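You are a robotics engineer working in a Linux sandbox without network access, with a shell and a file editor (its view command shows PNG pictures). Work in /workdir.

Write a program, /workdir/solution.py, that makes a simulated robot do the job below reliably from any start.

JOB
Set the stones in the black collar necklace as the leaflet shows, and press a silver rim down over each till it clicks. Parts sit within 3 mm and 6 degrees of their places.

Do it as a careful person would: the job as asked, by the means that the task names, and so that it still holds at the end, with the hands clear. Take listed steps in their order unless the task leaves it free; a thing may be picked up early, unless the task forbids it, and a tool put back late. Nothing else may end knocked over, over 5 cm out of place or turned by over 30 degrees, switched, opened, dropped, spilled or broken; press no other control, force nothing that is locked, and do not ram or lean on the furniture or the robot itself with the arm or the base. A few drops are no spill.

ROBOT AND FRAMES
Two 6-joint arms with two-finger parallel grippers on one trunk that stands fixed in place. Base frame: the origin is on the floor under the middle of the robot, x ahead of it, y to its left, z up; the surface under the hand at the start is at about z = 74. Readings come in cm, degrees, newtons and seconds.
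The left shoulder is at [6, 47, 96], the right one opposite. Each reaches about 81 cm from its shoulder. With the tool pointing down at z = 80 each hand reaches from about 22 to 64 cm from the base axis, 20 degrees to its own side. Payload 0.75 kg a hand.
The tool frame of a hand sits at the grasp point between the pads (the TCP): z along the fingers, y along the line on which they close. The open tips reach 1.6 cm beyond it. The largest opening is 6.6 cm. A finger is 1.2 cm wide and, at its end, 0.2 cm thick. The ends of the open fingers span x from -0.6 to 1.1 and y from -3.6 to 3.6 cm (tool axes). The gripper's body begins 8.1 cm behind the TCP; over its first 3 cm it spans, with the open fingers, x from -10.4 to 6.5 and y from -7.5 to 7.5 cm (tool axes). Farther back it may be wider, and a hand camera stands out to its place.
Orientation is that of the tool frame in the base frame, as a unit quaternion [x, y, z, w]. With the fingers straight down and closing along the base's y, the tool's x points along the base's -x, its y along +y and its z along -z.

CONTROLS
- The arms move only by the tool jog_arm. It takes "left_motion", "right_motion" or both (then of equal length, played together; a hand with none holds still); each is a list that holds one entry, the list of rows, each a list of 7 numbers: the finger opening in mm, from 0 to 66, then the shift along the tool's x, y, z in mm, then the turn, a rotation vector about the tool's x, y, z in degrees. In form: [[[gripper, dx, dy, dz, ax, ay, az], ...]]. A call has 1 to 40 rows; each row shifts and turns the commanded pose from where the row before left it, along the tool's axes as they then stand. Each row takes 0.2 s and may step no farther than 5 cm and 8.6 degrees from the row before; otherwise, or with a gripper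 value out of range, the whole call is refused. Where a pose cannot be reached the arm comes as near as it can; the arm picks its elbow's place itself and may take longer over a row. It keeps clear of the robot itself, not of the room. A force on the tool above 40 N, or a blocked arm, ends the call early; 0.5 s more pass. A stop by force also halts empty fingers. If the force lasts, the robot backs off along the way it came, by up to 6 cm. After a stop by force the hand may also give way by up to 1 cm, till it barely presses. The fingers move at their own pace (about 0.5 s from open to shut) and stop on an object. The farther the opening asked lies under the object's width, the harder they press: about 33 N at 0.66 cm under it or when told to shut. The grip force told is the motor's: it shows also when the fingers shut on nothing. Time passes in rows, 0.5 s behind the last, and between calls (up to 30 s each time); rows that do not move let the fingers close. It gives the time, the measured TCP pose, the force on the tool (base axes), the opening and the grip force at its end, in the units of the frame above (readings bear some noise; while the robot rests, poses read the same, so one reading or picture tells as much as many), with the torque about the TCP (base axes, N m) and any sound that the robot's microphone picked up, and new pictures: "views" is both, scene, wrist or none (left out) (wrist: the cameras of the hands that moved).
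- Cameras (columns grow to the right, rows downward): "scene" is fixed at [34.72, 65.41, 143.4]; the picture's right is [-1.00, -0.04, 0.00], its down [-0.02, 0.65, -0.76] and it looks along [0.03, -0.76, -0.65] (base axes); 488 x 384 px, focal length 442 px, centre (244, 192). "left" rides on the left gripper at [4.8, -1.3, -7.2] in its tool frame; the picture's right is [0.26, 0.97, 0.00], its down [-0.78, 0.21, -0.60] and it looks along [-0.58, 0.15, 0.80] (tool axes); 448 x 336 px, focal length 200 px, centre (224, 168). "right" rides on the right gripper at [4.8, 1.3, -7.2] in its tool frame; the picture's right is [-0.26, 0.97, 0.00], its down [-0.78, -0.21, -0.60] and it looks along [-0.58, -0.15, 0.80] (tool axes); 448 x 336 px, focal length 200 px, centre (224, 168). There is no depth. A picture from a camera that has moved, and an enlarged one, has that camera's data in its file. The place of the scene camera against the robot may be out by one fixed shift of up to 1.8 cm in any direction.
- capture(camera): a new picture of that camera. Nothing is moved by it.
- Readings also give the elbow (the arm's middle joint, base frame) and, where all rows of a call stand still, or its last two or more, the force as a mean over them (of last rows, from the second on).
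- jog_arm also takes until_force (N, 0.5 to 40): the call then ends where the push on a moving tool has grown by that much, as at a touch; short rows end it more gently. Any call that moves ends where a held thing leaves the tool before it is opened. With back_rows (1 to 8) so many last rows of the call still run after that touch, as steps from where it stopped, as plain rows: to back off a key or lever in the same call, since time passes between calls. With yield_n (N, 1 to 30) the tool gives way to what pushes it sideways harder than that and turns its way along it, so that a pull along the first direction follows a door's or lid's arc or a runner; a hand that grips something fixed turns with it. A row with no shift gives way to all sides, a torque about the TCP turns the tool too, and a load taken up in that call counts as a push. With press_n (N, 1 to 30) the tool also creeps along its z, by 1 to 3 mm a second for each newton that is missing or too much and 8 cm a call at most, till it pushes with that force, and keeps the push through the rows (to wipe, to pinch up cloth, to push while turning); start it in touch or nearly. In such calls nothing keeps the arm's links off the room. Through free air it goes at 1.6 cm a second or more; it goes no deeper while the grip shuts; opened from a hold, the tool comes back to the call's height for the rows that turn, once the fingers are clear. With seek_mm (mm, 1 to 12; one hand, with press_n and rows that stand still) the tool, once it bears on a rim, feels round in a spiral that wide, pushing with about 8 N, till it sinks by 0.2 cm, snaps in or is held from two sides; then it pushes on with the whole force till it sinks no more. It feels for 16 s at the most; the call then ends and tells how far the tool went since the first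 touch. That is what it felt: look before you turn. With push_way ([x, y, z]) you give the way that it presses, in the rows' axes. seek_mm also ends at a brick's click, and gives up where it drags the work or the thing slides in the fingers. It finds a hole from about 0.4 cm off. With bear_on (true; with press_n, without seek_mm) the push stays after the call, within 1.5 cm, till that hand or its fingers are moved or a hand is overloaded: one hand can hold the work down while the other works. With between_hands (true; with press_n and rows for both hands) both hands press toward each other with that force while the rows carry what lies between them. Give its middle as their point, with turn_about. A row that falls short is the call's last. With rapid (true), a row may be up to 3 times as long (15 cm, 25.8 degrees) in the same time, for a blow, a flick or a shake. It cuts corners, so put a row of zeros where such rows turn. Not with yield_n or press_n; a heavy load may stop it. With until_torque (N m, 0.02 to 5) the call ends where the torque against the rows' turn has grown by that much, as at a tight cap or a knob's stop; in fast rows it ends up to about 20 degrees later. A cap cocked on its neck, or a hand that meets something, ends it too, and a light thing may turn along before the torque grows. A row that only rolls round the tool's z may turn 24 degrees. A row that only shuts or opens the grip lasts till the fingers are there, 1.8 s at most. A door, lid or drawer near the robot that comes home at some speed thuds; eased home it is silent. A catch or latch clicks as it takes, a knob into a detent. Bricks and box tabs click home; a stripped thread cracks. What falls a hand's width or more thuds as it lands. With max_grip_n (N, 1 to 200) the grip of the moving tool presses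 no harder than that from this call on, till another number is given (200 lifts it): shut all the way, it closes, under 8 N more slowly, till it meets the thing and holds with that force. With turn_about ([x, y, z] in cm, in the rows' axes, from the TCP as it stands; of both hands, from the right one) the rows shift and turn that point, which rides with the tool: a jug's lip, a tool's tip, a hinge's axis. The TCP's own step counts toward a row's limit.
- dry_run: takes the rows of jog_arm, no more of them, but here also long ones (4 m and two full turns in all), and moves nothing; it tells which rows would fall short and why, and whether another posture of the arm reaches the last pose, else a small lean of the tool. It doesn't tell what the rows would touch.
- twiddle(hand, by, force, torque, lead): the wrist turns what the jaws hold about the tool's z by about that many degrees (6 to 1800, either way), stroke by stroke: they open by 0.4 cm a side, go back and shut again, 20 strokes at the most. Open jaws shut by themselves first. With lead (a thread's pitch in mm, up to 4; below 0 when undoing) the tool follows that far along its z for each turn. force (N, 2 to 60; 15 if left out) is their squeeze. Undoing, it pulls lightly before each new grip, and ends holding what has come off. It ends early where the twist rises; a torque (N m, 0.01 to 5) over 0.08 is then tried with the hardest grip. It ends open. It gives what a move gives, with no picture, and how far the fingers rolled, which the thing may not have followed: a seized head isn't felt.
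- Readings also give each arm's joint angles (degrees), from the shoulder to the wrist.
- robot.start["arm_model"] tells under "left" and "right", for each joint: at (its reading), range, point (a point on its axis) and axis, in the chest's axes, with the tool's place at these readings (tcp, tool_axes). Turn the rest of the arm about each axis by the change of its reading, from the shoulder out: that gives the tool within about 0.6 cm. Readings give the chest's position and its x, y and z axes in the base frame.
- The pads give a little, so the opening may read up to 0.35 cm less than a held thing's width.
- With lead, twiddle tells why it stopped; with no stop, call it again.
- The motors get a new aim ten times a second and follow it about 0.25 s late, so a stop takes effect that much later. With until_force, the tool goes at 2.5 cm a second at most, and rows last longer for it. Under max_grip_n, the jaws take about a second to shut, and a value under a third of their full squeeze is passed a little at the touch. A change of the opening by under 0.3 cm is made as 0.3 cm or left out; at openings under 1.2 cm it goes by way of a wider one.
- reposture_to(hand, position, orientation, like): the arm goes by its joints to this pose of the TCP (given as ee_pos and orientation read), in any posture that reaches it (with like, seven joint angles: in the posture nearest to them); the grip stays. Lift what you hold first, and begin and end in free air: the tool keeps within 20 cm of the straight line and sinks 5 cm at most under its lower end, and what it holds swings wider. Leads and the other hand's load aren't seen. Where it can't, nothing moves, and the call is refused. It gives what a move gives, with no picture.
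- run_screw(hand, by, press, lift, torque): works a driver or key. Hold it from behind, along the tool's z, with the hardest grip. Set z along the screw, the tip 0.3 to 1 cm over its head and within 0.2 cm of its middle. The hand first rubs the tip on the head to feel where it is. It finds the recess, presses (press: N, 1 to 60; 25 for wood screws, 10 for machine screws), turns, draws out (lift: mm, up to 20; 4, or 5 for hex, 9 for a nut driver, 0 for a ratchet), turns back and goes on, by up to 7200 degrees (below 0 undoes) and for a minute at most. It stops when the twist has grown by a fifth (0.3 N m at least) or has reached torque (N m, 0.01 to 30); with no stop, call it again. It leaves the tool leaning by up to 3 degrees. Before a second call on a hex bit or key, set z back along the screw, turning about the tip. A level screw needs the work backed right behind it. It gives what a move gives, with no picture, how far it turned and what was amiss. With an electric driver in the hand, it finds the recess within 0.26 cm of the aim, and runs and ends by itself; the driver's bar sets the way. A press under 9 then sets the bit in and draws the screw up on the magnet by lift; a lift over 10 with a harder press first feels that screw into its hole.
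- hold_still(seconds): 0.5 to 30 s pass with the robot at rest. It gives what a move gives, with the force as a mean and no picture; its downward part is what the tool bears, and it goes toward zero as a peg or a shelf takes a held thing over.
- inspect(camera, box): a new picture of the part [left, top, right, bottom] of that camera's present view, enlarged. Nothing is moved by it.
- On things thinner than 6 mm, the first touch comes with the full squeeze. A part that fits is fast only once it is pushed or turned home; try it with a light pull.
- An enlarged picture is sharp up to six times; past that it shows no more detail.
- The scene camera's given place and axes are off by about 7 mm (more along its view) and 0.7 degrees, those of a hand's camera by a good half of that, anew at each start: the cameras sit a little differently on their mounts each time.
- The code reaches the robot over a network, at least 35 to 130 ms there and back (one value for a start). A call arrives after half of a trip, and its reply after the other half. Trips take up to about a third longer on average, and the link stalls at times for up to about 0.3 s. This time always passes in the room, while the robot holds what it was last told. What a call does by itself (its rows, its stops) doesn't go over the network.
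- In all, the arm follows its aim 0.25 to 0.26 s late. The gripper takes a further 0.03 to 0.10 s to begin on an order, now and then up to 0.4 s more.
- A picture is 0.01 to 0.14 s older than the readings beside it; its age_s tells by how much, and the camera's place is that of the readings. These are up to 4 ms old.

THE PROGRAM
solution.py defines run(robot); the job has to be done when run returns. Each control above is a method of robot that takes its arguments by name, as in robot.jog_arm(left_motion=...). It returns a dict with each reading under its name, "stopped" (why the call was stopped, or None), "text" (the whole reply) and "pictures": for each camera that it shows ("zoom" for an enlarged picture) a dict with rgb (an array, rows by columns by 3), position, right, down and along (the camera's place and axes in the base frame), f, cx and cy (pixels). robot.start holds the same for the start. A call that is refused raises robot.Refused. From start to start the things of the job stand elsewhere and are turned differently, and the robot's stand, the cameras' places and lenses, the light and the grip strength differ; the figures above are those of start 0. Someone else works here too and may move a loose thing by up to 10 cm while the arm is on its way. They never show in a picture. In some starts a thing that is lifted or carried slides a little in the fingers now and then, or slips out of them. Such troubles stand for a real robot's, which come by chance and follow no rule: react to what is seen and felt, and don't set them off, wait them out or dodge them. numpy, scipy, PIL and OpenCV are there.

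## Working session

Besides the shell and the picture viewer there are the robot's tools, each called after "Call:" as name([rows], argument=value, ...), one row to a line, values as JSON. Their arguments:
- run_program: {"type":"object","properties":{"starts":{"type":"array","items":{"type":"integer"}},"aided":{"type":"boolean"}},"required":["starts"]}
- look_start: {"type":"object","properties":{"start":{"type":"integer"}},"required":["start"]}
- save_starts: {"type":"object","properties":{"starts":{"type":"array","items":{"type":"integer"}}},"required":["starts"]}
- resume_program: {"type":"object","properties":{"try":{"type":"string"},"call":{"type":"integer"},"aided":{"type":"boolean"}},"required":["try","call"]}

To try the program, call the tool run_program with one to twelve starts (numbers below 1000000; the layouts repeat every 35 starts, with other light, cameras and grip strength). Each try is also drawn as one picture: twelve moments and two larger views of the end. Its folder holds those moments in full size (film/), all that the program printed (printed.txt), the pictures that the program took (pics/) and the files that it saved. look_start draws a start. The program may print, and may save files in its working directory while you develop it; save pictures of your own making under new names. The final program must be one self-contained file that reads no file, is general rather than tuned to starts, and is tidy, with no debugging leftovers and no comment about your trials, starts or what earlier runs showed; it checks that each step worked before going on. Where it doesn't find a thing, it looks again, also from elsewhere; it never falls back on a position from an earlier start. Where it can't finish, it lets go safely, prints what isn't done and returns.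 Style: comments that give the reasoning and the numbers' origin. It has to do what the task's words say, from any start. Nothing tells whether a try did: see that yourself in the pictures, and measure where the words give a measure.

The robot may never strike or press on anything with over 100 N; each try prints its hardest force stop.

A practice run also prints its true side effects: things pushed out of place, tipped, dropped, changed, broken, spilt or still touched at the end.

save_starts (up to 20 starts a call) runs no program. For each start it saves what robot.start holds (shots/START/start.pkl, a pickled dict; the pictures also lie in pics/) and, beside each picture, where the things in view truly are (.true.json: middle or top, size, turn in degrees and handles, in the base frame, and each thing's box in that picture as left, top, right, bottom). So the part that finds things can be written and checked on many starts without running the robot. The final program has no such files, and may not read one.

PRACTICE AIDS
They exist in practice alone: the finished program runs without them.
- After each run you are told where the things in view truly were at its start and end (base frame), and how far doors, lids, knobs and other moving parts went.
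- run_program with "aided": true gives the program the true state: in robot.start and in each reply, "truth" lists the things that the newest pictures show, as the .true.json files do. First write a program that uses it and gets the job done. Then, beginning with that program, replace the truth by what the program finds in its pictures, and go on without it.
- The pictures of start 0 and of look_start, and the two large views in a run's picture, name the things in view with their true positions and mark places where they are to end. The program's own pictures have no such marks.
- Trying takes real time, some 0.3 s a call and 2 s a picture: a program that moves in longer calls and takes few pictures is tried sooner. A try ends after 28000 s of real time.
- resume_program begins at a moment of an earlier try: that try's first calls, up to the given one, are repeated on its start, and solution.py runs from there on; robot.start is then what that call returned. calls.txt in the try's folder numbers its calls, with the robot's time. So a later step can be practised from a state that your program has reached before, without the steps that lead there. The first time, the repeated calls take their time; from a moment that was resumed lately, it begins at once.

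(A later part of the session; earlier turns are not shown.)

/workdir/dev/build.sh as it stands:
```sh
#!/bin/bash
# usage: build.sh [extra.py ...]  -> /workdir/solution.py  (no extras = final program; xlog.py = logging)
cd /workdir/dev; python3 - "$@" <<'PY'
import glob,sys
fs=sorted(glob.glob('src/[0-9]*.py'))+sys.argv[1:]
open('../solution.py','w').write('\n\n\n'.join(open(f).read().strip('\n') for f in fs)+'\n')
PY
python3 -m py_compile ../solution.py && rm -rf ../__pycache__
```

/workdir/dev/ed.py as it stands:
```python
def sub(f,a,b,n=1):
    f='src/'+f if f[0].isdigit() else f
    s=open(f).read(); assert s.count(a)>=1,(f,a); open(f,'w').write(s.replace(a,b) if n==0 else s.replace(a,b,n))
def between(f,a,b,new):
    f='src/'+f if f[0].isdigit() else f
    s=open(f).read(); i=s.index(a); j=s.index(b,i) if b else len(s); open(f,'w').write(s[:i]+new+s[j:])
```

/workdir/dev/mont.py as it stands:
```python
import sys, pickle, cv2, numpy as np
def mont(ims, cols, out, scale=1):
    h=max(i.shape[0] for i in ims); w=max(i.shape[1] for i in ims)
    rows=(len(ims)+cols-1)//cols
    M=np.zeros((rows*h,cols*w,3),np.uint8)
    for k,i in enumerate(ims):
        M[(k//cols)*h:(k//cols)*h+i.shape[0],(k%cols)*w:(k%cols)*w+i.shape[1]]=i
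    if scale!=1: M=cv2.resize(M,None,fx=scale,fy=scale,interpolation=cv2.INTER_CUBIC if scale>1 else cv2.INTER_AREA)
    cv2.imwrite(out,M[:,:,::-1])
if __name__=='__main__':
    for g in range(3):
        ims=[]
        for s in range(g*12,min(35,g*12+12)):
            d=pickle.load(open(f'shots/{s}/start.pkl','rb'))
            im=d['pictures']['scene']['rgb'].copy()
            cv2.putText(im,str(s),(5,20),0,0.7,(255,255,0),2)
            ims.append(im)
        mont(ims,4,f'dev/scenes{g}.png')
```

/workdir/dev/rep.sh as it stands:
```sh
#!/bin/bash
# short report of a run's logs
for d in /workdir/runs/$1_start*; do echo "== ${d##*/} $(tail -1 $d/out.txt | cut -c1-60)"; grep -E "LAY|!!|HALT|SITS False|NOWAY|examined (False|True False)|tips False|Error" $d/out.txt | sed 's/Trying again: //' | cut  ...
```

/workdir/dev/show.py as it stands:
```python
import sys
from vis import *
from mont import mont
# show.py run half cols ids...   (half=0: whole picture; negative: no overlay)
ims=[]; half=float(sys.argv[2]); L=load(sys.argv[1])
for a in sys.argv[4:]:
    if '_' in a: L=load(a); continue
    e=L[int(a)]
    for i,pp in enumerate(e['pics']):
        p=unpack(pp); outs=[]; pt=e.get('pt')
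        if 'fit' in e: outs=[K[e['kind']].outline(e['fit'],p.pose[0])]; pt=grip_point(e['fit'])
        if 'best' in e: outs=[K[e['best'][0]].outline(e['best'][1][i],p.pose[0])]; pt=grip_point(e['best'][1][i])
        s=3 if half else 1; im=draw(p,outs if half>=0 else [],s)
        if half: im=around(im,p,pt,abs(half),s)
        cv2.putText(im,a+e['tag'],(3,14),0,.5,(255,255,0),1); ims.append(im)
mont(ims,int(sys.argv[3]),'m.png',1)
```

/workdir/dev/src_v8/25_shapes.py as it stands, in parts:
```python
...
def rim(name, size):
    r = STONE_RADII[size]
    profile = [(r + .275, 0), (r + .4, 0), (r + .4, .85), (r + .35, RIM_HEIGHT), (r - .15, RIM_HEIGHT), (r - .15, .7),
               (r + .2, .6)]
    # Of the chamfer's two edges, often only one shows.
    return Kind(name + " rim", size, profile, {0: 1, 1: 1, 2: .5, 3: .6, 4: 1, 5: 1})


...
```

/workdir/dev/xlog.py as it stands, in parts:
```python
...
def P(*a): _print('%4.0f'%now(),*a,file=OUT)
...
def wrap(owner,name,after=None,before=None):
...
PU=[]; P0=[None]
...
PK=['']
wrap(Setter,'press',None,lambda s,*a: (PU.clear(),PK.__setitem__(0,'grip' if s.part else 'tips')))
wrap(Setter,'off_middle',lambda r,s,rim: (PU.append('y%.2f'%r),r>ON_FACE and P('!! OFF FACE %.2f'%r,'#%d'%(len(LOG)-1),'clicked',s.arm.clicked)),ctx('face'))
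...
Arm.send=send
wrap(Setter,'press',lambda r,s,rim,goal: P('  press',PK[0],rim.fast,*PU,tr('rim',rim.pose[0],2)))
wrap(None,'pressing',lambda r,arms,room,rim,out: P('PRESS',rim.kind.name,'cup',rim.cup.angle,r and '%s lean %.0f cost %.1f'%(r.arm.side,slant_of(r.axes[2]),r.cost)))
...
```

```bash
cd /workdir/dev; python3 - <<'E'
from ed import sub
sub('xlog.py',"wrap(Setter,'press',None,lambda s,*a: (PU.clear(),","GOAL=[None]\nwrap(Setter,'press',None,lambda s,*a: (GOAL.__setitem__(0,a[1]),PU.clear(),")
sub('xlog.py',"P('  press',PK[0],rim.fast,*PU,","P('  press',PK[0],rim.fast,'landed',P0[0]-goal,*PU,")
E
./build.sh xlog.py
```

```text
(no output)
```

Call:
run_program(starts=[140,141,142,143,144,145,146,147,148,149,150,151])

```text
start 140: the program ran to its end; ended at 1011 s after 737 calls; force stops 0; side effects: none; picture: runs/050_start140/film.png
truly, at the start (base frame, cm): large purple stone middle [42.0, 20.6, 74.7], turned 83.0 degrees; medium teal stone middle [32.9, 2.9, 74.6], turned -73.0 degrees; medium teal stone middle [64.9, -24.2, 75.7], turned 17.0 degrees; small red stone middle [47.4, 26.3, 74.6], turned -172.0 degrees; small red stone middle [40.7, -22.1, 75.0], turned 139.0 degrees; tiny blue stone middle [52.6, 25.5, 74.5], turned 6.0 degrees; tiny blue stone middle [29.8, 8.6, 74.5], turned 100.0 degrees; large silver rim middle [40.3, -34.5, 75.1], turned -95.0 degrees; medium silver rim middle [41.1, -28.0, 75.3], turned -100.0 degrees; medium silver rim middle [59.1, -35.3, 75.5], turned -142.0 degrees; small silver rim middle [59.9, -42.8, 74.4], turned -79.0 degrees; small silver rim middle [40.9, -2.7, 75.2], turned 159.0 degrees; tiny silver rim middle [46.4, -34.1, 75.5], turned -32.0 degrees; tiny silver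 rim middle [32.4, -37.8, 74.4], turned -161.0 degrees; medium yellow stone middle [46.0, 8.8, 75.7], turned -90.0 degrees; black collar necklace middle [55.2, -10.0, 75.5], turned -90.0 degrees
truly, at the end (base frame, cm): large purple stone middle [49.1, -10.3, 76.2], turned 121.0 degrees; medium teal stone middle [49.9, -6.7, 76.1], turned -89.0 degrees; medium teal stone middle [50.2, -13.9, 76.1], turned 157.0 degrees; small red stone middle [51.9, -4.0, 76.1], turned 143.0 degrees; small red stone middle [52.4, -16.4, 76.1], turned 116.0 degrees; tiny blue stone middle [54.6, -2.5, 76.0], turned -107.0 degrees; tiny blue stone middle [55.2, -17.7, 76.0], turned 64.0 degrees; large silver rim middle [49.2, -10.4, 75.9], turned 143.0 degrees; medium silver rim middle [49.9, -6.7, 75.9], turned 150.0 degrees; medium silver rim middle [50.2, -13.9, 75.9], turned 120.0 degrees; small silver rim middle [52.4, -16.4, 75.9], turned -59.0 degrees; small silver rim middle [51.9, -4.1, 75.9], turned 46.0 degrees; tiny silver rim middle [54.5, -2.5, 75.9], turned -153.0 degrees; tiny silver rim middle [55.2, -17.7, 75.9], turned 43.0 degrees; black collar necklace middle [55.2, -10.1, 75.5], turned -87.0 degrees; collar stone board middle [53.5, -10.0, 74.8], turned -90.0 degrees

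start 141: the program ran to its end; ended at 1093 s after 757 calls; force stops 0; side effects: none; picture: runs/050_start141/film.png
truly, at the start (base frame, cm): large purple stone middle [43.9, 20.9, 74.7], turned 19.0 degrees; medium teal stone middle [40.8, -5.1, 75.2], turned -27.0 degrees; medium teal stone middle [55.9, 19.8, 74.6], turned -113.0 degrees; small red stone middle [41.7, 4.3, 75.7], turned -115.0 degrees; small red stone middle [40.4, -14.5, 75.0], turned -90.0 degrees; tiny blue stone middle [43.2, 26.0, 74.5], turned -178.0 degrees; tiny blue stone middle [35.0, 8.0, 74.5], turned -102.0 degrees; large silver rim middle [35.7, -33.1, 74.4], turned 173.0 degrees; medium silver rim middle [60.5, -34.7, 75.5], turned 19.0 degrees; medium silver rim middle [59.7, 3.5, 75.5], turned -170.0 degrees; small silver rim middle [47.2, -46.2, 74.4], turned -58.0 degrees; small silver rim middle [48.9, -38.7, 75.1], turned -14.0 degrees; tiny silver rim middle [64.2, -25.1, 75.5], turned 12.0 degrees; tiny silver rim middle [44.7, -25.3, 75.5], turned -17.0 degrees; black collar necklace middle [55.2, -10.0, 75.5], turned -90.0 degrees; collar stone board middle [53.5, -10.0, 74.8], turned -90.0 degrees
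truly, at the end (base frame, cm): large purple stone middle [49.0, -10.0, 76.4], turned -147.0 degrees; medium teal stone middle [49.7, -13.6, 76.2], turned 121.0 degrees; medium teal stone middle [49.9, -6.4, 76.5], turned -49.0 degrees; small red stone middle [52.1, -3.9, 76.6], turned -65.0 degrees; small red stone middle [51.7, -16.2, 76.2], turned 28.0 degrees; tiny blue stone middle [54.9, -2.5, 76.7], turned -40.0 degrees; tiny blue stone middle [54.4, -17.8, 76.2], turned -131.0 degrees; large silver rim middle [49.0, -10.0, 76.1], turned -87.0 degrees; medium silver rim middle [49.7, -13.6, 76.0], turned 143.0 degrees; medium silver rim middle [49.9, -6.4, 76.3], turned -143.0 degrees; small silver rim middle [51.7, -16.2, 76.0], turned -9.0 degrees; small silver rim middle [52.1, -3.9, 76.4], turned 139.0 degrees; tiny silver rim middle [54.9, -2.6, 76.6], turned 70.0 degrees; tiny silver rim middle [54.4, -17.7, 76.1], turned 179.0 degrees; black collar necklace middle [55.0, -10.1, 75.9], turned -92.0 degrees; collar stone board middle [53.5, -10.0, 74.8], turned -90.0 degrees

start 142: the program ran to its end; ended at 1185 s after 824 calls; force stops 0; side effects: none; picture: runs/050_start142/film.png
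truly, at the start (base frame, cm): large purple stone middle [54.3, 24.0, 75.8], turned -14.0 degrees; medium teal stone middle [48.5, 30.5, 74.6], turned 127.0 degrees; medium teal stone middle [40.8, 18.8, 75.2], turned -20.0 degrees; small red stone middle [43.9, 6.3, 75.7], turned 59.0 degrees; small red stone middle [55.9, 33.9, 74.6], turned -75.0 degrees; tiny blue stone middle [39.5, 26.9, 74.5], turned 83.0 degrees; tiny blue stone middle [60.1, 20.5, 75.6], turned 20.0 degrees; large silver rim middle [35.0, -6.2, 74.4], turned 138.0 degrees; medium silver rim middle [60.5, -25.9, 75.5], turned -30.0 degrees; medium silver rim middle [62.3, -16.0, 75.5], turned -36.0 degrees; small silver rim middle [42.5, -0.2, 75.5], turned 180.0 degrees; small silver rim middle [37.3, 9.9, 74.4], turned -67.0 degrees; tiny silver rim middle [57.6, 12.4, 75.5], turned 36.0 degrees; tiny silver rim middle [46.9, -21.5, 75.5], turned -84.0 degrees; black collar necklace middle [55.2, 0.0, 75.5], turned -90.0 degrees; medium yellow stone middle [46.0, 18.8, 75.7], turned -90.0 degrees
truly, at the end (base frame, cm): large purple stone middle [49.2, 0.0, 76.2], turned -166.0 degrees; medium teal stone middle [50.1, -3.6, 76.1], turned 109.0 degrees; medium teal stone middle [50.1, 3.6, 76.1], turned 158.0 degrees; small red stone middle [52.2, -6.2, 76.1], turned 5.0 degrees; small red stone middle [52.2, 6.1, 76.1], turned 113.0 degrees; tiny blue stone middle [54.9, 7.6, 76.0], turned -14.0 degrees; tiny blue stone middle [55.0, -7.6, 76.0], turned 156.0 degrees; large silver rim middle [49.2, 0.0, 75.9], turned 160.0 degrees; medium silver rim middle [50.1, -3.6, 75.9], turned -5.0 degrees; medium silver rim middle [50.1, 3.6, 75.9], turned -31.0 degrees; small silver rim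 middle [52.2, -6.2, 75.9], turned 160.0 degrees; small silver rim middle [52.2, 6.2, 75.9], turned 125.0 degrees; tiny silver rim middle [54.9, 7.6, 75.9], turned 99.0 degrees; tiny silver rim middle [55.0, -7.6, 75.9], turned 124.0 degrees; black collar necklace middle [55.3, 0.0, 75.5], turned -90.0 degrees; collar stone board middle [53.6, 0.0, 74.8], turned -90.0 degrees

start 143: the program ran to its end; ended at 1008 s after 724 calls; force stops 0; side effects: none; picture: runs/050_start143/film.png
truly, at the start (base frame, cm): large purple stone middle [48.9, 35.4, 74.7], turned 73.0 degrees; medium teal stone middle [48.0, 27.2, 75.7], turned -150.0 degrees; medium teal stone middle [45.2, -8.7, 75.7], turned -51.0 degrees; small red stone middle [28.5, 16.3, 74.6], turned 59.0 degrees; small red stone middle [59.3, 31.4, 75.7], turned 151.0 degrees; tiny blue stone middle [30.7, -5.3, 74.5], turned -86.0 degrees; tiny blue stone middle [35.7, 2.2, 74.9], turned -16.0 degrees; large silver rim middle [30.5, 9.5, 74.4], turned -89.0 degrees; medium silver rim middle [53.4, -18.0, 75.5], turned 29.0 degrees; medium silver rim middle [40.8, -13.1, 75.5], turned -94.0 degrees; small silver rim middle [40.9, -23.9, 75.1], turned 145.0 degrees; small silver rim middle [34.3, 21.6, 74.4], turned -40.0 degrees; tiny silver rim middle [32.9, -12.4, 74.4], turned 7.0 degrees; tiny silver rim middle [35.9, -20.3, 75.1], turned 48.0 degrees; medium yellow stone middle [41.0, 23.8, 75.7], turned -90.0 degrees; black collar necklace middle [50.2, 5.0, 75.5], turned -90.0 degrees
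truly, at the end (base frame, cm): large purple stone middle [44.1, 5.1, 76.2], turned 88.0 degrees; medium teal stone middle [45.0, 8.7, 76.1], turned 142.0 degrees; medium teal stone middle [45.0, 1.5, 76.1], turned 8.0 degrees; small red stone middle [47.1, -1.2, 76.1], turned -53.0 degrees; small red stone middle [47.2, 11.3, 76.1], turned 127.0 degrees; tiny blue stone middle [49.9, -2.6, 76.0], turned 153.0 degrees; tiny blue stone middle [50.0, 12.6, 76.0], turned -153.0 degrees; large silver rim middle [44.2, 5.1, 75.9], turned 112.0 degrees; medium silver rim middle [45.0, 1.5, 75.9], turned 159.0 degrees; medium silver rim middle [45.1, 8.7, 75.9], turned 30.0 degrees; small silver rim middle [47.1, -1.1, 75.9], turned -48.0 degrees; small silver rim middle [47.2, 11.2, 75.9], turned 56.0 degrees; tiny silver rim middle [49.9, 12.6, 75.9], turned 125.0 degrees; tiny silver rim middle [49.8, -2.6, 75.9], turned -119.0 degrees; black collar necklace middle [50.2, 5.0, 75.5], turned -90.0 degrees; medium yellow stone middle [41.0, 23.8, 75.7], turned -90.0 degrees

start 144: the program ran to its end; ended at 1095 s after 752 calls; force stops 0; side effects: none; picture: runs/050_start144/film.png
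truly, at the start (base frame, cm): large purple stone middle [37.7, 11.7, 75.8], turned 2.0 degrees; medium teal stone middle [53.6, 18.2, 75.7], turned 140.0 degrees; medium teal stone middle [41.5, 32.9, 75.7], turned -166.0 degrees; small red stone middle [57.2, 24.1, 75.7], turned 20.0 degrees; small red stone middle [52.8, 25.3, 75.7], turned 158.0 degrees; tiny blue stone middle [50.7, 36.7, 74.5], turned 112.0 degrees; tiny blue stone middle [29.7, 22.6, 74.5], turned -63.0 degrees; large silver rim middle [58.9, 18.0, 75.5], turned 156.0 degrees; medium silver rim middle [42.5, -23.9, 75.1], turned 0.0 degrees; medium silver rim middle [27.3, -6.9, 74.4], turned -98.0 degrees; small silver rim middle [33.2, -13.5, 74.4], turned 49.0 degrees; small silver rim middle [58.0, -12.6, 75.5], turned 48.0 degrees; tiny silver rim middle [52.1, -10.4, 75.5], turned -155.0 degrees; tiny silver rim middle [54.8, -24.5, 74.4], turned -13.0 degrees; medium yellow stone middle [41.0, 23.8, 75.7], turned -90.0 degrees; small green stone middle [54.0, 29.1, 75.7], turned -90.0 degrees
truly, at the end (base frame, cm): large purple stone middle [44.1, 4.7, 76.2], turned 110.0 degrees; medium teal stone middle [45.1, 1.1, 76.1], turned -177.0 degrees; medium teal stone middle [44.8, 8.3, 76.1], turned 16.0 degrees; small red stone middle [47.4, -1.4, 76.1], turned -9.0 degrees; small red stone middle [46.8, 11.0, 76.1], turned 109.0 degrees; tiny blue stone middle [49.5, 12.5, 76.0], turned -51.0 degrees; tiny blue stone middle [50.2, -2.7, 76.0], turned -173.0 degrees; large silver rim middle [44.1, 4.6, 75.9], turned 83.0 degrees; medium silver rim middle [45.1, 1.1, 75.9], turned -174.0 degrees; medium silver rim middle [44.8, 8.3, 75.9], turned 41.0 degrees; small silver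 rim middle [47.4, -1.4, 75.9], turned -50.0 degrees; small silver rim middle [46.8, 11.0, 75.9], turned -4.0 degrees; tiny silver rim middle [49.5, 12.5, 75.9], turned 43.0 degrees; tiny silver rim middle [50.2, -2.7, 75.9], turned -90.0 degrees; black collar necklace middle [50.2, 4.9, 75.5], turned -87.0 degrees; collar stone board middle [48.5, 5.0, 74.8], turned -90.0 degrees

start 145: the program ran to its end; ended at 958 s after 698 calls; force stops 0; side effects: none; picture: runs/050_start145/film.png
truly, at the start (base frame, cm): large purple stone middle [56.8, 23.6, 75.8], turned -131.0 degrees; medium teal stone middle [41.7, 27.2, 75.7], turned 174.0 degrees; medium teal stone middle [50.7, -7.8, 75.7], turned -24.0 degrees; small red stone middle [50.1, 38.6, 74.6], turned 87.0 degrees; small red stone middle [34.0, 28.8, 74.6], turned -2.0 degrees; tiny blue stone middle [43.6, 14.6, 75.6], turned 116.0 degrees; tiny blue stone middle [35.9, 24.2, 74.5], turned -21.0 degrees; large silver rim middle [53.1, -25.6, 74.4], turned 112.0 degrees; medium silver rim middle [35.5, 9.1, 74.4], turned 77.0 degrees; medium silver rim middle [36.6, 14.8, 74.4], turned -155.0 degrees; small silver rim middle [38.7, -2.5, 74.4], turned 53.0 degrees; small silver rim middle [59.4, -23.6, 75.2], turned -25.0 degrees; tiny silver rim middle [50.3, -16.1, 75.5], turned -22.0 degrees; tiny silver rim middle [26.4, -8.3, 74.4], turned 171.0 degrees; black collar necklace middle [55.2, 5.0, 75.5], turned -90.0 degrees; collar stone board middle [53.5, 5.0, 74.8], turned -90.0 degrees
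truly, at the end (base frame, cm): large purple stone middle [49.2, 5.3, 76.2], turned -159.0 degrees; medium teal stone middle [50.2, 8.8, 76.1], turned -31.0 degrees; medium teal stone middle [49.9, 1.7, 76.1], turned 36.0 degrees; small red stone middle [52.4, 11.4, 76.1], turned -50.0 degrees; small red stone middle [51.9, -1.0, 76.1], turned 94.0 degrees; tiny blue stone middle [54.6, -2.5, 76.0], turned 97.0 degrees; tiny blue stone middle [55.2, 12.7, 76.0], turned -122.0 degrees; large silver rim middle [49.2, 5.3, 75.9], turned 88.0 degrees; medium silver rim middle [49.9, 1.7, 75.9], turned -87.0 degrees; medium silver rim middle [50.2, 8.8, 75.9], turned 26.0 degrees; small silver rim middle [52.4, 11.4, 75.9], turned 81.0 degrees; small silver rim middle [51.9, -1.0, 75.9], turned 142.0 degrees; tiny silver rim middle [54.6, -2.5, 75.9], turned -121.0 degrees; tiny silver rim middle [55.2, 12.7, 75.9], turned -81.0 degrees; black collar necklace middle [55.2, 5.1, 75.5], turned -92.0 degrees; collar stone board middle [53.5, 5.0, 74.8], turned -90.0 degrees

start 146: the program ran to its end; ended at 1082 s after 766 calls; force stops 0; side effects: none; picture: runs/050_start146/film.png
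truly, at the start (base frame, cm): large purple stone middle [55.0, 36.9, 74.7], turned 58.0 degrees; medium teal stone middle [44.2, 42.1, 74.6], turned 144.0 degrees; medium teal stone middle [44.4, 31.8, 75.7], turned 45.0 degrees; small red stone middle [65.4, 29.6, 75.7], turned -67.0 degrees; small red stone middle [55.1, 23.8, 75.7], turned -18.0 degrees; tiny blue stone middle [37.2, 27.7, 74.5], turned -43.0 degrees; tiny blue stone middle [35.5, 13.7, 74.5], turned -119.0 degrees; large silver rim middle [36.1, -1.3, 74.4], turned 92.0 degrees; medium silver rim middle [40.9, -14.1, 75.2], turned -129.0 degrees; medium silver rim middle [61.4, -11.9, 75.5], turned -54.0 degrees; small silver rim middle [47.9, -18.4, 75.5], turned -172.0 degrees; small silver rim middle [47.9, -27.5, 74.4], turned 51.0 degrees; tiny silver rim middle [57.2, 19.6, 75.5], turned 10.0 degrees; tiny silver rim middle [63.2, -19.3, 75.5], turned -36.0 degrees; medium yellow stone middle [46.0, 23.8, 75.7], turned -90.0 degrees; black collar necklace middle [55.2, 5.0, 75.5], turned -90.0 degrees
truly, at the end (base frame, cm): large purple stone middle [49.1, 4.9, 76.2], turned -116.0 degrees; medium teal stone middle [49.9, 8.5, 76.1], turned 23.0 degrees; medium teal stone middle [50.0, 1.3, 76.1], turned 141.0 degrees; small red stone middle [52.0, 11.1, 76.1], turned -153.0 degrees; small red stone middle [52.2, -1.3, 76.1], turned 32.0 degrees; tiny blue stone middle [54.8, 12.6, 76.0], turned 65.0 degrees; tiny blue stone middle [54.9, -2.6, 76.0], turned -131.0 degrees; large silver rim middle [49.1, 4.9, 75.9], turned 102.0 degrees; medium silver rim middle [50.0, 1.4, 75.9], turned 130.0 degrees; medium silver rim middle [49.9, 8.5, 75.9], turned 149.0 degrees; small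 silver rim middle [52.0, 11.1, 75.9], turned 119.0 degrees; small silver rim middle [52.2, -1.2, 75.9], turned -23.0 degrees; tiny silver rim middle [54.8, 12.6, 75.9], turned 75.0 degrees; tiny silver rim middle [54.9, -2.6, 75.9], turned -14.0 degrees; black collar necklace middle [55.2, 5.0, 75.5], turned -89.0 degrees; collar stone board middle [53.5, 5.0, 74.8], turned -90.0 degrees

start 147: the program ran to its end; ended at 1095 s after 754 calls; force stops 0; side effects: none; picture: runs/050_start147/film.png
truly, at the start (base frame, cm): large purple stone middle [39.9, 26.5, 74.7], turned 131.0 degrees; medium teal stone middle [29.0, 13.1, 74.6], turned -25.0 degrees; medium teal stone middle [54.4, 31.9, 74.6], turned 41.0 degrees; small red stone middle [38.8, -5.2, 74.6], turned -146.0 degrees; small red stone middle [63.9, 16.7, 75.7], turned 74.0 degrees; tiny blue stone middle [63.6, 12.9, 75.6], turned -53.0 degrees; tiny blue stone middle [42.3, 7.1, 75.6], turned 173.0 degrees; large silver rim middle [32.7, -14.1, 74.4], turned -65.0 degrees; medium silver rim middle [41.6, 2.4, 75.5], turned 19.0 degrees; small silver rim middle [57.5, -19.1, 75.5], turned 35.0 degrees; small silver rim middle [42.4, -24.5, 75.5], turned -17.0 degrees; tiny silver rim middle [63.0, -22.8, 75.5], turned -115.0 degrees; tiny silver rim middle [34.2, 4.6, 74.4], turned -8.0 degrees; medium yellow stone middle [46.0, 18.8, 75.7], turned -90.0 degrees; black collar necklace middle [55.2, 0.0, 75.5], turned -90.0 degrees; collar stone board middle [53.5, 0.0, 74.8], turned -90.0 degrees
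truly, at the end (base frame, cm): large purple stone middle [49.1, 0.1, 76.2], turned -79.0 degrees; medium teal stone middle [49.9, -3.5, 76.1], turned -44.0 degrees; medium teal stone middle [50.1, 3.7, 76.1], turned -77.0 degrees; small red stone middle [51.9, -6.1, 76.1], turned -46.0 degrees; small red stone middle [52.2, 6.3, 76.1], turned 105.0 degrees; tiny blue stone middle [55.0, 7.6, 76.0], turned -54.0 degrees; tiny blue stone middle [54.7, -7.6, 76.0], turned 166.0 degrees; large silver rim middle [49.1, 0.1, 75.9], turned 61.0 degrees; medium silver rim middle [50.1, 3.7, 75.9], turned -49.0 degrees; medium silver rim middle [49.9, -3.5, 75.9], turned 125.0 degrees; small silver rim middle [52.2, 6.3, 75.9], turned -7.0 degrees; small silver rim middle [52.0, -6.1, 75.9], turned -170.0 degrees; tiny silver rim middle [54.7, -7.6, 75.9], turned -112.0 degrees; tiny silver rim middle [55.0, 7.6, 75.9], turned 121.0 degrees; black collar necklace middle [55.2, 0.0, 75.5], turned -91.0 degrees; collar stone board middle [53.5, 0.0, 74.8], turned -90.0 degrees

start 148: the program ran to its end; ended at 914 s after 681 calls; force stops 0; side effects: none; picture: runs/050_start148/film.png
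truly, at the start (base frame, cm): large purple stone middle [53.3, 10.2, 75.8], turned 101.0 degrees; medium teal stone middle [38.7, -5.7, 75.7], turned -1.0 degrees; medium teal stone middle [28.0, 17.1, 74.6], turned -151.0 degrees; small red stone middle [45.7, 31.7, 74.6], turned -41.0 degrees; small red stone middle [30.2, 4.4, 74.6], turned -131.0 degrees; tiny blue stone middle [34.6, 2.5, 74.5], turned 58.0 degrees; tiny blue stone middle [57.5, 20.0, 75.6], turned 152.0 degrees; large silver rim middle [41.2, -18.9, 75.5], turned -78.0 degrees; medium silver rim middle [47.5, -39.7, 74.4], turned 125.0 degrees; medium silver rim middle [35.8, -30.4, 75.2], turned -173.0 degrees; small silver rim middle [53.6, -33.6, 75.2], turned -72.0 degrees; small silver rim middle [39.7, 8.2, 75.5], turned 61.0 degrees; tiny silver rim middle [52.7, -39.4, 74.4], turned 162.0 degrees; tiny silver rim middle [26.8, -11.9, 74.4], turned 133.0 degrees; medium yellow stone middle [41.0, 13.8, 75.7], turned -90.0 degrees; black collar necklace middle [50.2, -5.0, 75.5], turned -90.0 degrees
truly, at the end (base frame, cm): large purple stone middle [44.3, -5.0, 76.2], turned 138.0 degrees; medium teal stone middle [45.2, -8.6, 76.1], turned -9.0 degrees; medium teal stone middle [45.1, -1.4, 76.1], turned -14.0 degrees; small red stone middle [47.2, 1.2, 76.1], turned -139.0 degrees; small red stone middle [47.3, -11.2, 76.1], turned -59.0 degrees; tiny blue stone middle [50.0, -12.6, 76.0], turned 55.0 degrees; tiny blue stone middle [50.0, 2.6, 76.0], turned 71.0 degrees; large silver rim middle [44.3, -5.0, 75.9], turned 104.0 degrees; medium silver rim middle [45.2, -8.6, 75.9], turned 57.0 degrees; medium silver rim middle [45.1, -1.4, 75.9], turned 102.0 degrees; small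 silver rim middle [47.3, -11.2, 75.9], turned -32.0 degrees; small silver rim middle [47.2, 1.2, 75.9], turned 39.0 degrees; tiny silver rim middle [50.0, -12.6, 75.9], turned -92.0 degrees; tiny silver rim middle [49.9, 2.6, 75.9], turned -24.0 degrees; black collar necklace middle [50.3, -5.0, 75.5], turned -90.0 degrees; collar stone board middle [48.6, -5.0, 74.8], turned -90.0 degrees

start 149: the program ran to its end; ended at 1095 s after 756 calls; force stops 0; side effects: none; picture: runs/050_start149/film.png
truly, at the start (base frame, cm): large purple stone middle [56.4, 27.2, 75.8], turned -32.0 degrees; medium teal stone middle [51.0, 30.3, 75.7], turned -73.0 degrees; medium teal stone middle [55.1, 22.0, 75.7], turned -139.0 degrees; small red stone middle [58.0, 40.9, 74.6], turned 88.0 degrees; small red stone middle [53.7, 35.4, 74.6], turned -64.0 degrees; tiny blue stone middle [47.3, 22.5, 75.6], turned 80.0 degrees; tiny blue stone middle [48.9, 38.7, 74.5], turned -170.0 degrees; large silver rim middle [47.3, -23.4, 75.1], turned 117.0 degrees; medium silver rim middle [55.4, -22.7, 75.5], turned -40.0 degrees; medium silver rim middle [61.5, 22.0, 75.5], turned 65.0 degrees; small silver rim middle [45.9, 0.1, 75.2], turned 82.0 degrees; small silver rim middle [40.3, -6.3, 74.4], turned 115.0 degrees; tiny silver rim middle [38.2, -13.7, 74.4], turned 168.0 degrees; tiny silver rim middle [68.0, -17.2, 75.5], turned -35.0 degrees; medium yellow stone middle [51.0, 23.8, 75.7], turned -90.0 degrees; black collar necklace middle [60.2, 5.0, 75.5], turned -90.0 degrees
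truly, at the end (base frame, cm): large purple stone middle [54.1, 5.0, 76.2], turned -115.0 degrees; medium teal stone middle [55.0, 8.6, 76.1], turned 174.0 degrees; medium teal stone middle [55.0, 1.4, 76.1], turned -48.0 degrees; small red stone middle [57.1, 11.2, 76.1], turned -18.0 degrees; small red stone middle [57.1, -1.2, 76.1], turned 4.0 degrees; tiny blue stone middle [59.9, -2.6, 76.0], turned 60.0 degrees; tiny blue stone middle [59.8, 12.6, 76.0], turned -26.0 degrees; large silver rim middle [54.1, 5.0, 75.9], turned -72.0 degrees; medium silver rim middle [55.0, 1.4, 75.9], turned 81.0 degrees; medium silver rim middle [55.0, 8.6, 75.9], turned -24.0 degrees; small silver rim middle [57.1, 11.2, 75.9], turned -108.0 degrees; small silver rim middle [57.1, -1.2, 75.9], turned 95.0 degrees; tiny silver rim middle [59.9, 12.6, 75.9], turned -110.0 degrees; tiny silver rim middle [59.9, -2.6, 75.9], turned -28.0 degrees; black collar necklace middle [60.2, 5.0, 75.5], turned -90.0 degrees; collar stone board middle [58.5, 5.0, 74.8], turned -90.0 degrees

start 150: the program ran to its end; ended at 957 s after 657 calls; force stops 0; side effects: none; picture: runs/050_start150/film.png
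truly, at the start (base frame, cm): large purple stone middle [52.1, 24.2, 75.8], turned -113.0 degrees; medium teal stone middle [30.4, 18.5, 74.6], turned -73.0 degrees; medium teal stone middle [35.7, 23.6, 75.2], turned 96.0 degrees; small red stone middle [63.9, 22.4, 74.6], turned 11.0 degrees; small red stone middle [45.1, 22.6, 75.7], turned 150.0 degrees; tiny blue stone middle [39.6, 30.1, 75.6], turned 117.0 degrees; tiny blue stone middle [32.1, 13.0, 74.5], turned 98.0 degrees; large silver rim middle [47.3, -26.6, 74.4], turned 174.0 degrees; medium silver rim middle [37.6, 7.5, 75.5], turned -178.0 degrees; medium silver rim middle [46.1, 17.1, 75.5], turned 82.0 degrees; small silver rim middle [30.2, -15.8, 74.4], turned -141.0 degrees; small silver rim middle [37.7, -14.0, 75.5], turned 176.0 degrees; tiny silver rim middle [51.8, -21.4, 75.5], turned 0.0 degrees; tiny silver rim middle [37.0, -5.4, 75.5], turned 167.0 degrees; small green stone middle [54.0, 29.1, 75.7], turned -90.0 degrees; black collar necklace middle [50.2, 5.0, 75.5], turned -90.0 degrees
truly, at the end (base frame, cm): large purple stone middle [44.1, 5.0, 76.2], turned 158.0 degrees; medium teal stone middle [45.0, 1.4, 76.1], turned 121.0 degrees; medium teal stone middle [45.0, 8.6, 76.1], turned 151.0 degrees; small red stone middle [47.2, 11.2, 76.1], turned -130.0 degrees; small red stone middle [47.1, -1.2, 76.1], turned -39.0 degrees; tiny blue stone middle [49.9, 12.6, 76.0], turned 22.0 degrees; tiny blue stone middle [49.9, -2.6, 76.0], turned -52.0 degrees; large silver rim middle [44.1, 5.0, 75.9], turned 113.0 degrees; medium silver rim middle [45.0, 1.4, 75.9], turned 19.0 degrees; medium silver rim middle [45.0, 8.6, 75.9], turned 72.0 degrees; small silver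 rim middle [47.1, -1.2, 75.9], turned 127.0 degrees; small silver rim middle [47.1, 11.2, 75.9], turned 124.0 degrees; tiny silver rim middle [49.9, -2.6, 75.9], turned 85.0 degrees; tiny silver rim middle [49.9, 12.6, 75.9], turned -104.0 degrees; black collar necklace middle [50.2, 5.0, 75.5], turned -90.0 degrees; collar stone board middle [48.5, 5.0, 74.8], turned -90.0 degrees

start 151: the program ran to its end; ended at 963 s after 690 calls; force stops 0; side effects: none; picture: runs/050_start151/film.png
truly, at the start (base frame, cm): large purple stone middle [44.6, 27.5, 74.7], turned -92.0 degrees; medium teal stone middle [62.9, 16.4, 75.7], turned 60.0 degrees; medium teal stone middle [62.0, 7.9, 75.7], turned 31.0 degrees; small red stone middle [31.8, 2.1, 74.6], turned -167.0 degrees; small red stone middle [42.3, -2.2, 75.7], turned 93.0 degrees; tiny blue stone middle [46.2, 21.2, 75.6], turned 165.0 degrees; tiny blue stone middle [42.2, 19.8, 75.6], turned 137.0 degrees; large silver rim middle [52.2, -33.6, 75.3], turned 37.0 degrees; medium silver rim middle [43.5, 3.5, 75.5], turned -128.0 degrees; medium silver rim middle [51.3, -39.2, 74.4], turned 166.0 degrees; small silver rim middle [57.6, -27.9, 75.5], turned -164.0 degrees; small silver rim middle [34.7, 8.5, 74.4], turned -48.0 degrees; tiny silver rim middle [31.9, -10.7, 74.4], turned 123.0 degrees; tiny silver rim middle [37.8, -30.3, 74.4], turned 110.0 degrees; medium yellow stone middle [46.0, 13.8, 75.7], turned -90.0 degrees; small green stone middle [59.0, 19.1, 75.7], turned -90.0 degrees
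truly, at the end (base frame, cm): large purple stone middle [49.2, -4.9, 76.2], turned -11.0 degrees; medium teal stone middle [50.1, -1.3, 76.1], turned -6.0 degrees; medium teal stone middle [49.9, -8.5, 76.1], turned -2.0 degrees; small red stone middle [52.3, 1.3, 76.1], turned -73.0 degrees; small red stone middle [52.0, -11.1, 76.1], turned 16.0 degrees; tiny blue stone middle [55.1, 2.6, 76.0], turned -105.0 degrees; tiny blue stone middle [54.7, -12.6, 76.0], turned 75.0 degrees; large silver rim middle [49.1, -4.8, 75.9], turned 145.0 degrees; medium silver rim middle [50.1, -1.3, 75.9], turned -129.0 degrees; medium silver rim middle [49.9, -8.4, 75.9], turned 5.0 degrees; small silver rim middle [52.0, -11.1, 75.9], turned -141.0 degrees; small silver rim middle [52.3, 1.3, 75.9], turned -116.0 degrees; tiny silver rim middle [55.1, 2.6, 75.9], turned -160.0 degrees; tiny silver rim middle [54.7, -12.6, 75.9], turned -40.0 degrees; black collar necklace middle [55.2, -5.0, 75.5], turned -91.0 degrees; medium yellow stone middle [46.0, 13.8, 75.7], turned -90.0 degrees
```

```bash
cd /workdir/dev; ./rep.sh 050 150; grep -n -E "press |PRESS|collar [0-9.]+/[0-9.]+ \[.*\]$" ../runs/050_start141/out.txt | grep -v over | tail -42 | cut -c1-250
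```

```text
== 050_start140 1011 END
 168   LAY [28.   -2.   74.44] tilt 0 lean -15 cost 15.7
 266   SITS False medium teal stone 
 324   LAY [ 34.   -16.    74.58] tilt -10 lean 33 cost 15.4
== 050_start141 1093 END
 145   LAY [30.    0.   74.42] tilt 0 lean -6 cost 15.0
 360   LAY [ 34.   -14.    74.42] tilt 0 lean -55 cost 14.8
 714   SITS False medium rim 
 715   SITS False medium rim 
 715 !! the medium rim doesn't sit right.
 931 examined True False tiny rim [ 45.2 -25.5  75.5] T0 
1075 !! OFF FACE 0.37 #261 clicked True
== 050_start142 1185 END
 219   SITS False large purple stone 
 242   LAY [52.   24.   75.96] tilt 93 lean -49 cost 29.8
 280   LAY [32.   16.   74.25] tilt 0 lean -51 cost 15.1
 483   LAY [28.    0.   74.25] tilt 0 lean -14 cost 15.4
 524   LAY [34.   18.   74.57] tilt 97 lean -55 cost 34.6
 566   LAY [34.   18.   74.25] tilt 0 lean -52 cost 14.6
 787 !! OFF FACE 0.33 #164 clicked False
 789 !! OFF FACE 0.21 #165 clicked False
 791   press tips False landed [0.06 0.09 0.3 ] 3:z-0.02,xy0.04,F6/6 (0.73) y0.03 10:z-0.06,xy0.16,F1/14 (0.71) y0.04 16:z-0.20,xy0.41,F2/21 (0.63) y0
 791 !! the medium rim didn't click.
1024 !! OFF FACE 0.22 #242 clicked True
1097 !! OFF FACE 0.34 #261 clicked True
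== 050_start143 1008 END
 385   SITS False tiny blue stone 
 594   LAY [ 54.   -32.    74.41] tilt 0 lean 28 cost 14.5
== 050_start144 1095 END
 292 !! the small red stone isn't where it was.
 301 examined False False small red stone [54.  25.5 75.7] T0 
 718   LAY [30.    0.   74.47] tilt 0 lean 29 cost 15.4
 808 !! OFF FACE 0.24 #198 clicked False
 810 !! OFF FACE 0.24 #199 clicked False
 814   press tips False landed [ 0.1  -0.15  0.18] 3:z-0.07,xy0.09,F9/11 (0.63) y0.24 (0.62) y0.24 
 814 !! the small rim didn't click.
 940   LAY [30.    0.   74.47] tilt 0 lean -15 cost 15.0
1091   SITS False tiny rim 
== 050_start145  958 END
 387 !! the tiny blue stone isn't where it was.
 393 examined False False tiny blue stone [43.7 14.7 75.6] T0 
== 050_start146 1082 END
 211   SITS False large purple stone 
 285   SITS False medium teal stone 
 558   LAY [30.    0.   74.63] tilt -10 lean 27 cost 16.4
 766   LAY [30.    0.   74.38] tilt 0 lean -8 cost 15.0
1010 examined True False tiny rim [ 63.6 -19.5  75.4] T0 
== 050_start147 1095 END
 303   LAY [ 50.   -20.    76.06] tilt 93 lean -54 cost 29.9
 346   LAY [ 50.  -20.   75.6] tilt 0 lean -56 cost 15.4
 949 !! the tiny rim isn't where it was.
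 962 examined False False tiny rim [ 63.9 -23.4  75.5] T0 
== 050_start148  914 END
 647 examined True False small rim [ 53.7 -32.8  76.4] T91 
== 050_start149 1095 END
 410   LAY [30.    0.   74.46] tilt 0 lean -9 cost 15.1
 565 !! OFF FACE 0.31 #126 clicked True
 662 examined True False medium rim [ 55.1 -22.8  75.5] T0 
 926   LAY [32.   14.   74.46] tilt 0 lean 35 cost 14.7
== 050_start150  957 END
 176   SITS False medium teal stone 
 884   LAY [ 52.   -30.    74.39] tilt 0 lean 28 cost 14.4
== 050_start151  963 END
 360   LAY [30.    0.   74.46] tilt 0 lean -6 cost 15.0
218: 645    collar 0.72/29.8 [ 0.   -0.02  0.02]
222: 647    collar 0.83/90.4 [ 0.06  0.09 -0.04]
227: 649    collar 0.83/28.3 [ 0.02  0.02 -0.02]
244: 714   press grip False landed [ 0.01 -0.08  0.11] 3:z-0.03,xy0.04,F1/8 7:z-0.09,xy0.03,F2/12 3:z-0.10,xy0.04,F1/7 
245: 714    collar 0.48/66.2 [ 0.02  0.13 -0.13]
248: 715    collar 0.52/72.2 [ 0.03  0.01 -0.06]
271: 771   press grip False landed [0.03 0.15 0.26] 3:z0.01,xy0.01,F1/8 7:z-0.05,xy0.10,F4/13 3:z-0.05,xy0.16,F1/10 
272: 771    collar 0.56/49.4 [-0.09 -0.18 -0.  ]
276: 771 PRESS medium rim cup 27 right lean 21 cost 1.4
280: 788   press tips True landed [0.07 0.07 0.3 ] 3:z-0.03,xy0.03,F2/7 (0.72) y0.04 10:z-0.09,xy0.13,F6/13 (0.54) y0.04 16:z-0.15,xy0.17,F13/21 SNAP (0.60) y0.04 
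281: 788    collar 0.77/40.1 [0.03 0.01 0.11]
285: 790    collar 0.86/98.5 [ 0.06  0.07 -0.05]
289: 792    collar 0.82/39.8 [0.   0.04 0.  ]
307: 838   press grip False landed [0.09 0.05 0.15] 3:z-0.03,xy0.02,F11/11 7:z-0.25,xy0.12,F10/13 3:z-0.24,xy0.15,F2/10 
308: 838    collar 0.82/53.4 [-0.06  0.11  0.03]
312: 838 PRESS small rim cup -51.45 right lean 21 cost 1.7
316: 853   press tips True landed [0.07 0.12 0.25] 3:z-0.02,xy0.05,F13/8 (0.67) y0.11 10:z-0.14,xy0.08,F9/16 SNAP (0.61) y0.07 
317: 853    collar 0.85/45.8 [-0.03  0.02  0.04]
321: 855    collar 0.82/121.4 [ 0.12 -0.07 -0.02]
324: 857    collar 0.81/45.2 [-0.02  0.01 -0.01]
342: 904   press grip False landed [0.06 0.03 0.17] 3:z-0.03,xy0.03,F6/8 7:z-0.05,xy0.05,F6/12 3:z-0.04,xy0.05,F12/8 
343: 904    collar 0.81/49.3 [ 0.08 -0.21  0.12]
347: 904 PRESS small rim cup 51.45 right lean 21 cost 1.6
353: 920   press tips True landed [0.02 0.01 0.26] 3:z-0.02,xy0.04,F16/6 (0.64) y0.06 10:z-0.06,xy0.09,F12/14 (0.58) y0.06 16:z-0.15,xy0.19,F7/21 SNAP (0.64) y0.01 
354: 920    collar 0.77/42.7 [0.02 0.01 0.09]
358: 922    collar 0.84/104.5 [ 0.04  0.1  -0.02]
361: 924    collar 0.84/40.2 [0.06 0.06 0.02]
382: 984   press grip False landed [0.03 0.05 0.13] 3:z-0.03,xy0.04,F0/8 7:z-0.05,xy0.04,F2/13 3:z-0.03,xy0.09,F9/9 
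383: 984    collar 0.84/31.6 [-0.14  0.13  0.05]
387: 984 PRESS tiny rim cup -73.95 right lean 21 cost 1.5
392:1001   press tips True landed [0.05 0.02 0.27] 3:z-0.02,xy0.01,F4/7 (0.62) y0.09 10:z-0.10,xy0.08,F1/15 (0.59) y0.08 16:z-0.15,xy0.20,F4/20 SNAP (0.61) y0.05 
393:1001    collar 0.83/21.3 [-0.05  0.02  0.  ]
397:1003    collar 0.82/136.1 [ 0.18 -0.1  -0.02]
414:1062   press grip False landed [0.03 0.04 0.12] 3:z-0.02,xy0.04,F7/8 7:z-0.04,xy0.05,F5/13 3:z-0.02,xy0.06,F14/8 
415:1062    collar 0.83/29.3 [ 0.06 -0.27 -0.01]
419:1062 PRESS tiny rim cup 73.95 right lean 33 cost 2.3
424:1082   press tips True landed [0.03 0.07 0.34] 3:z-0.03,xy0.03,F5/7 (0.61) y0.03 10:z-0.10,xy0.13,F10/15 (0.68) y0.05 16:z-0.32,xy0.47,F4/20 SNAP (0.55) y0.37 
425:1082    collar 0.66/20.5 [ 0.02  0.02 -0.12]
428:1084    collar 0.55/106.6 [-0.02  0.24  0.07]
431:1086    collar 0.66/58.3 [-0.03  0.04  0.34]
435:1088    collar 0.77/41.7 [-0.22 -0.07 -0.03]
440:1090    collar 0.68/42.8 [0.22 0.03 0.52]
```

```bash
cd /workdir/dev; sed -n '228,280p;397,445p' ../runs/050_start141/out.txt | cut -c1-190
```

```text
 649    colour 0.06 tiny blue stone #144
 649   SITS True tiny blue stone 
 649    colour 0.00 small red stone #145
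 649 STEP call 413
 660  identify #146 medium T1 m5.3 | small  T15 m-2.2 | medium T161 m-2.6 0.51/22.3 0.50/26.2
 660   recognised medium rim T1 lead 7.4
 660 examined True True medium rim [60.3  3.2 75.5] T0 
 660 PLAN medium rim [60.3  3.2 75.5] T0 cup 27 left cost 8.0 slant 39 lean 39 pad [-0.   0.   1.4] open 4.2
 672   refit take #147 0.66/24.8 [-0.02  0.3   0.31] 0.5
 674   refit take #148 0.65/24.6 [-0.01  0.01 -0.11] 0.3
 679   took w -0.10 off pad [-0.19  0.   -0.05] tipgap 0.34
 684   refit lift #149 0.62/21.2 [ 0.06 -0.11  0.18] 1.5
 684   lifted #150 0.63/21.2 0.63/21.2 0.01 0 tipgap 0.14
 695    over #151 0.71/21.2 0.74/21.7 0.10 3 collar 0.71/57.9 [-0.1   0.08  3.66]
 696    over #152 0.74/21.1 0.76/21.2 0.10 1 collar 0.70/63.9 [-0.09  0.2   1.89]
 698    over #153 0.71/21.2 0.74/21.3 0.10 2 collar 0.71/67.1 [-0.01  0.02  0.55]
 714   press grip False landed [ 0.01 -0.08  0.11] 3:z-0.03,xy0.04,F1/8 7:z-0.09,xy0.03,F2/12 3:z-0.10,xy0.04,F1/7 
 714    collar 0.48/66.2 [ 0.02  0.13 -0.13]
 714   refit sits #154 0.76/24.4 [-0.08 -0.4   0.28] 5.0
 714   SITS False medium rim 
 715    collar 0.52/72.2 [ 0.03  0.01 -0.06]
 715   refit sits #155 0.70/26.0 [-0.19 -0.36  0.31] 1.4
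 715   SITS False medium rim 
 715 !! Trying again: the medium rim doesn't sit right.
 717 STEP call 451
 725  identify #156 medium T1 m10.0 | tiny r T13 m-0.5 | large  T136 m-2.0 0.50/24.2 0.74/22.2
 725   recognised medium rim T1 lead 10.5
 725 examined True True medium rim [50.5 -6.8 76.1] T1 
 725 PLAN medium rim [50.5 -6.8 76.1] T1 cup 27 right cost 3.5 slant 27 lean 26 pad [-0.   0.   1.4] open 4.2
 736   refit take #157 0.74/24.3 [-0.06 -0.1   0.15] 2.2
 738   refit take #158 0.67/24.1 [-0.    0.01 -0.02] 0.8
 742   took w -0.06 off pad [-0.1   0.    0.02] tipgap 0.32
 745   refit lift #159 0.65/21.1 [ 0.01  0.02 -0.04] 0.8
 745   lifted #160 0.66/21.1 0.65/21.2 0.00 0 tipgap 0.33
 747    over #161 0.72/21.0 0.71/21.2 0.02 1 collar 0.56/40.8 [-0.16  0.11  3.52]
 749    over #162 0.72/21.0 0.72/21.0 0.03 1 collar 0.58/41.1 [-0.33 -0.09  1.74]
 750    over #163 0.75/21.0 0.73/20.8 0.03 2 collar 0.56/43.4 [0.09 0.06 0.87]
 751    over #164 0.75/21.0 0.73/21.1 0.02 1 collar 0.55/43.8 [0.09 0.06 0.89]
 752    over #165 0.75/21.0 0.73/20.8 0.03 1 collar 0.57/43.7 [0.09 0.05 0.9 ]
 754    over #166 0.73/21.1 0.72/20.8 0.02 1 collar 0.56/43.7 [0.11 0.07 0.93]
 755    over #167 0.74/21.0 0.73/20.7 0.03 2 collar 0.58/43.3 [0.18 0.22 0.88]
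 756    over #168 0.70/21.0 0.71/21.1 0.03 2 collar 0.55/41.9 [-0.11 -0.17  0.79]
 757    over #169 0.73/21.0 0.79/21.2 0.08 5 collar 0.53/43.8 [-0.01  0.09  0.8 ]
 771   press grip False landed [0.03 0.15 0.26] 3:z0.01,xy0.01,F1/8 7:z-0.05,xy0.10,F4/13 3:z-0.05,xy0.16,F1/10 
 771    collar 0.56/49.4 [-0.09 -0.18 -0.  ]
 771   refit sits #170 0.81/24.4 [-0.14 -0.27  0.24] 5.5
 771   SITS True medium rim 
 771 STEP call 494
 771 PRESS medium rim cup 27 right lean 21 cost 1.4
 772    over #171 collar 0.82/52.2 [-0.2   0.08  3.04]
 774    over #172 collar 0.83/50.4 [-0.13  0.03  1.97]
 776    over #173 collar 0.83/51.1 [-0.09 -0.01  1.47]
 788   press tips True landed [0.07 0.07 0.3 ] 3:z-0.03,xy0.03,F2/7 (0.72) y0.04 10:z-0.09,xy0.13,F6/13 (0.54) y0.04 16:z-0.15,xy0.17,F13/21 SNAP (0.60) y0.04 
1003    collar 0.82/136.1 [ 0.18 -0.1  -0.02]
1003    colour 0.07 tiny blue stone #244
1003 STEP call 687
1012  identify #245 tiny r T1 m8.5 | medium T130 m3.0 | small  T2 m-1.1 0.58/19.3 0.68/18.5
1012   recognised tiny rim T1 lead 9.6
1012 examined True True tiny rim [ 64.7 -25.5  75.5] T0 
1012 PLAN tiny rim [ 64.7 -25.5  75.5] T0 cup 73.95 right cost 3.0 slant 30 lean 30 pad [-0.   0.   1.4] open 3.6
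1021   refit take #246 0.69/18.7 [-0.04  0.    0.29] 0.2
1023   refit take #247 0.66/17.5 [-0.01  0.02 -0.05] 0.1
1027   took w -0.12 off pad [-0.04  0.   -0.02] tipgap 0.26
1030   refit lift #248 0.56/14.7 [ 0.02 -0.03  0.03] 1.1
1030   lifted #249 0.57/14.7 0.57/14.7 0.14 1 tipgap 0.21
1041    over #250 0.71/14.6 0.75/14.7 0.13 5 collar 0.83/28.2 [-0.59  0.28  3.2 ]
1042    over #251 0.70/14.5 0.80/15.0 0.17 3 collar 0.83/25.0 [-0.38  0.2   1.65]
1044    over #252 0.75/14.4 0.79/14.5 0.08 3 collar 0.80/21.5 [-0.1  -0.23  0.71]
1045    over #253 0.76/14.6 0.80/14.7 0.06 2 collar 0.79/20.7 [-0.04 -0.19  0.7 ]
1046    over #254 0.74/14.4 0.79/14.4 0.09 2 collar 0.75/20.6 [-0.02 -0.04  0.61]
1062   press grip False landed [0.03 0.04 0.12] 3:z-0.02,xy0.04,F7/8 7:z-0.04,xy0.05,F5/13 3:z-0.02,xy0.06,F14/8 
1062    collar 0.83/29.3 [ 0.06 -0.27 -0.01]
1062   refit sits #255 0.79/16.8 [0.01 0.04 0.23] 2.3
1062   SITS True tiny rim 
1062 STEP call 723
1062 PRESS tiny rim cup 73.95 right lean 33 cost 2.3
1063    over #256 collar 0.75/27.8 [-0.55 -0.15  2.35]
1065    over #257 collar 0.76/26.7 [-0.31 -0.1   1.57]
1066    over #258 collar 0.78/26.0 [-0.08  0.    1.44]
1075 !! OFF FACE 0.37 #261 clicked True
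1082   press tips True landed [0.03 0.07 0.34] 3:z-0.03,xy0.03,F5/7 (0.61) y0.03 10:z-0.10,xy0.13,F10/15 (0.68) y0.05 16:z-0.32,xy0.47,F4/20 SNAP (0.55) y0.37 
1082    collar 0.66/20.5 [ 0.02  0.02 -0.12]
1082   refit sits #262 0.58/10.7 [ 0.11 -0.01  0.11] 1.2
1082   SITS True tiny rim 
1084    collar 0.55/106.6 [-0.02  0.24  0.07]
1084    colour 0.12 large purple stone #263
1084    colour inf small red stone #264
1086    collar 0.66/58.3 [-0.03  0.04  0.34]
1086    colour 0.04 small red stone #265
1086   SITS True small red stone 
1086    colour 0.44 tiny blue stone #266
1088    collar 0.77/41.7 [-0.22 -0.07 -0.03]
1088    colour 0.03 tiny blue stone #267
1088   SITS True tiny blue stone 
1088    colour 0.02 medium teal stone #268
1088    colour inf tiny blue stone #269
1090    collar 0.68/42.8 [0.22 0.03 0.52]
1090    colour 0.08 tiny blue stone #270
1090   SITS True tiny blue stone 
1090    colour 0.24 medium teal stone #271
1090    colour 0.22 small red stone #272
1093 END
```

```bash
cd /workdir/dev; python3 show.py 050_start141 -6 4 153 154 155 161 169 170 171 259 260 261 262 263
```

```text
(no output)
```

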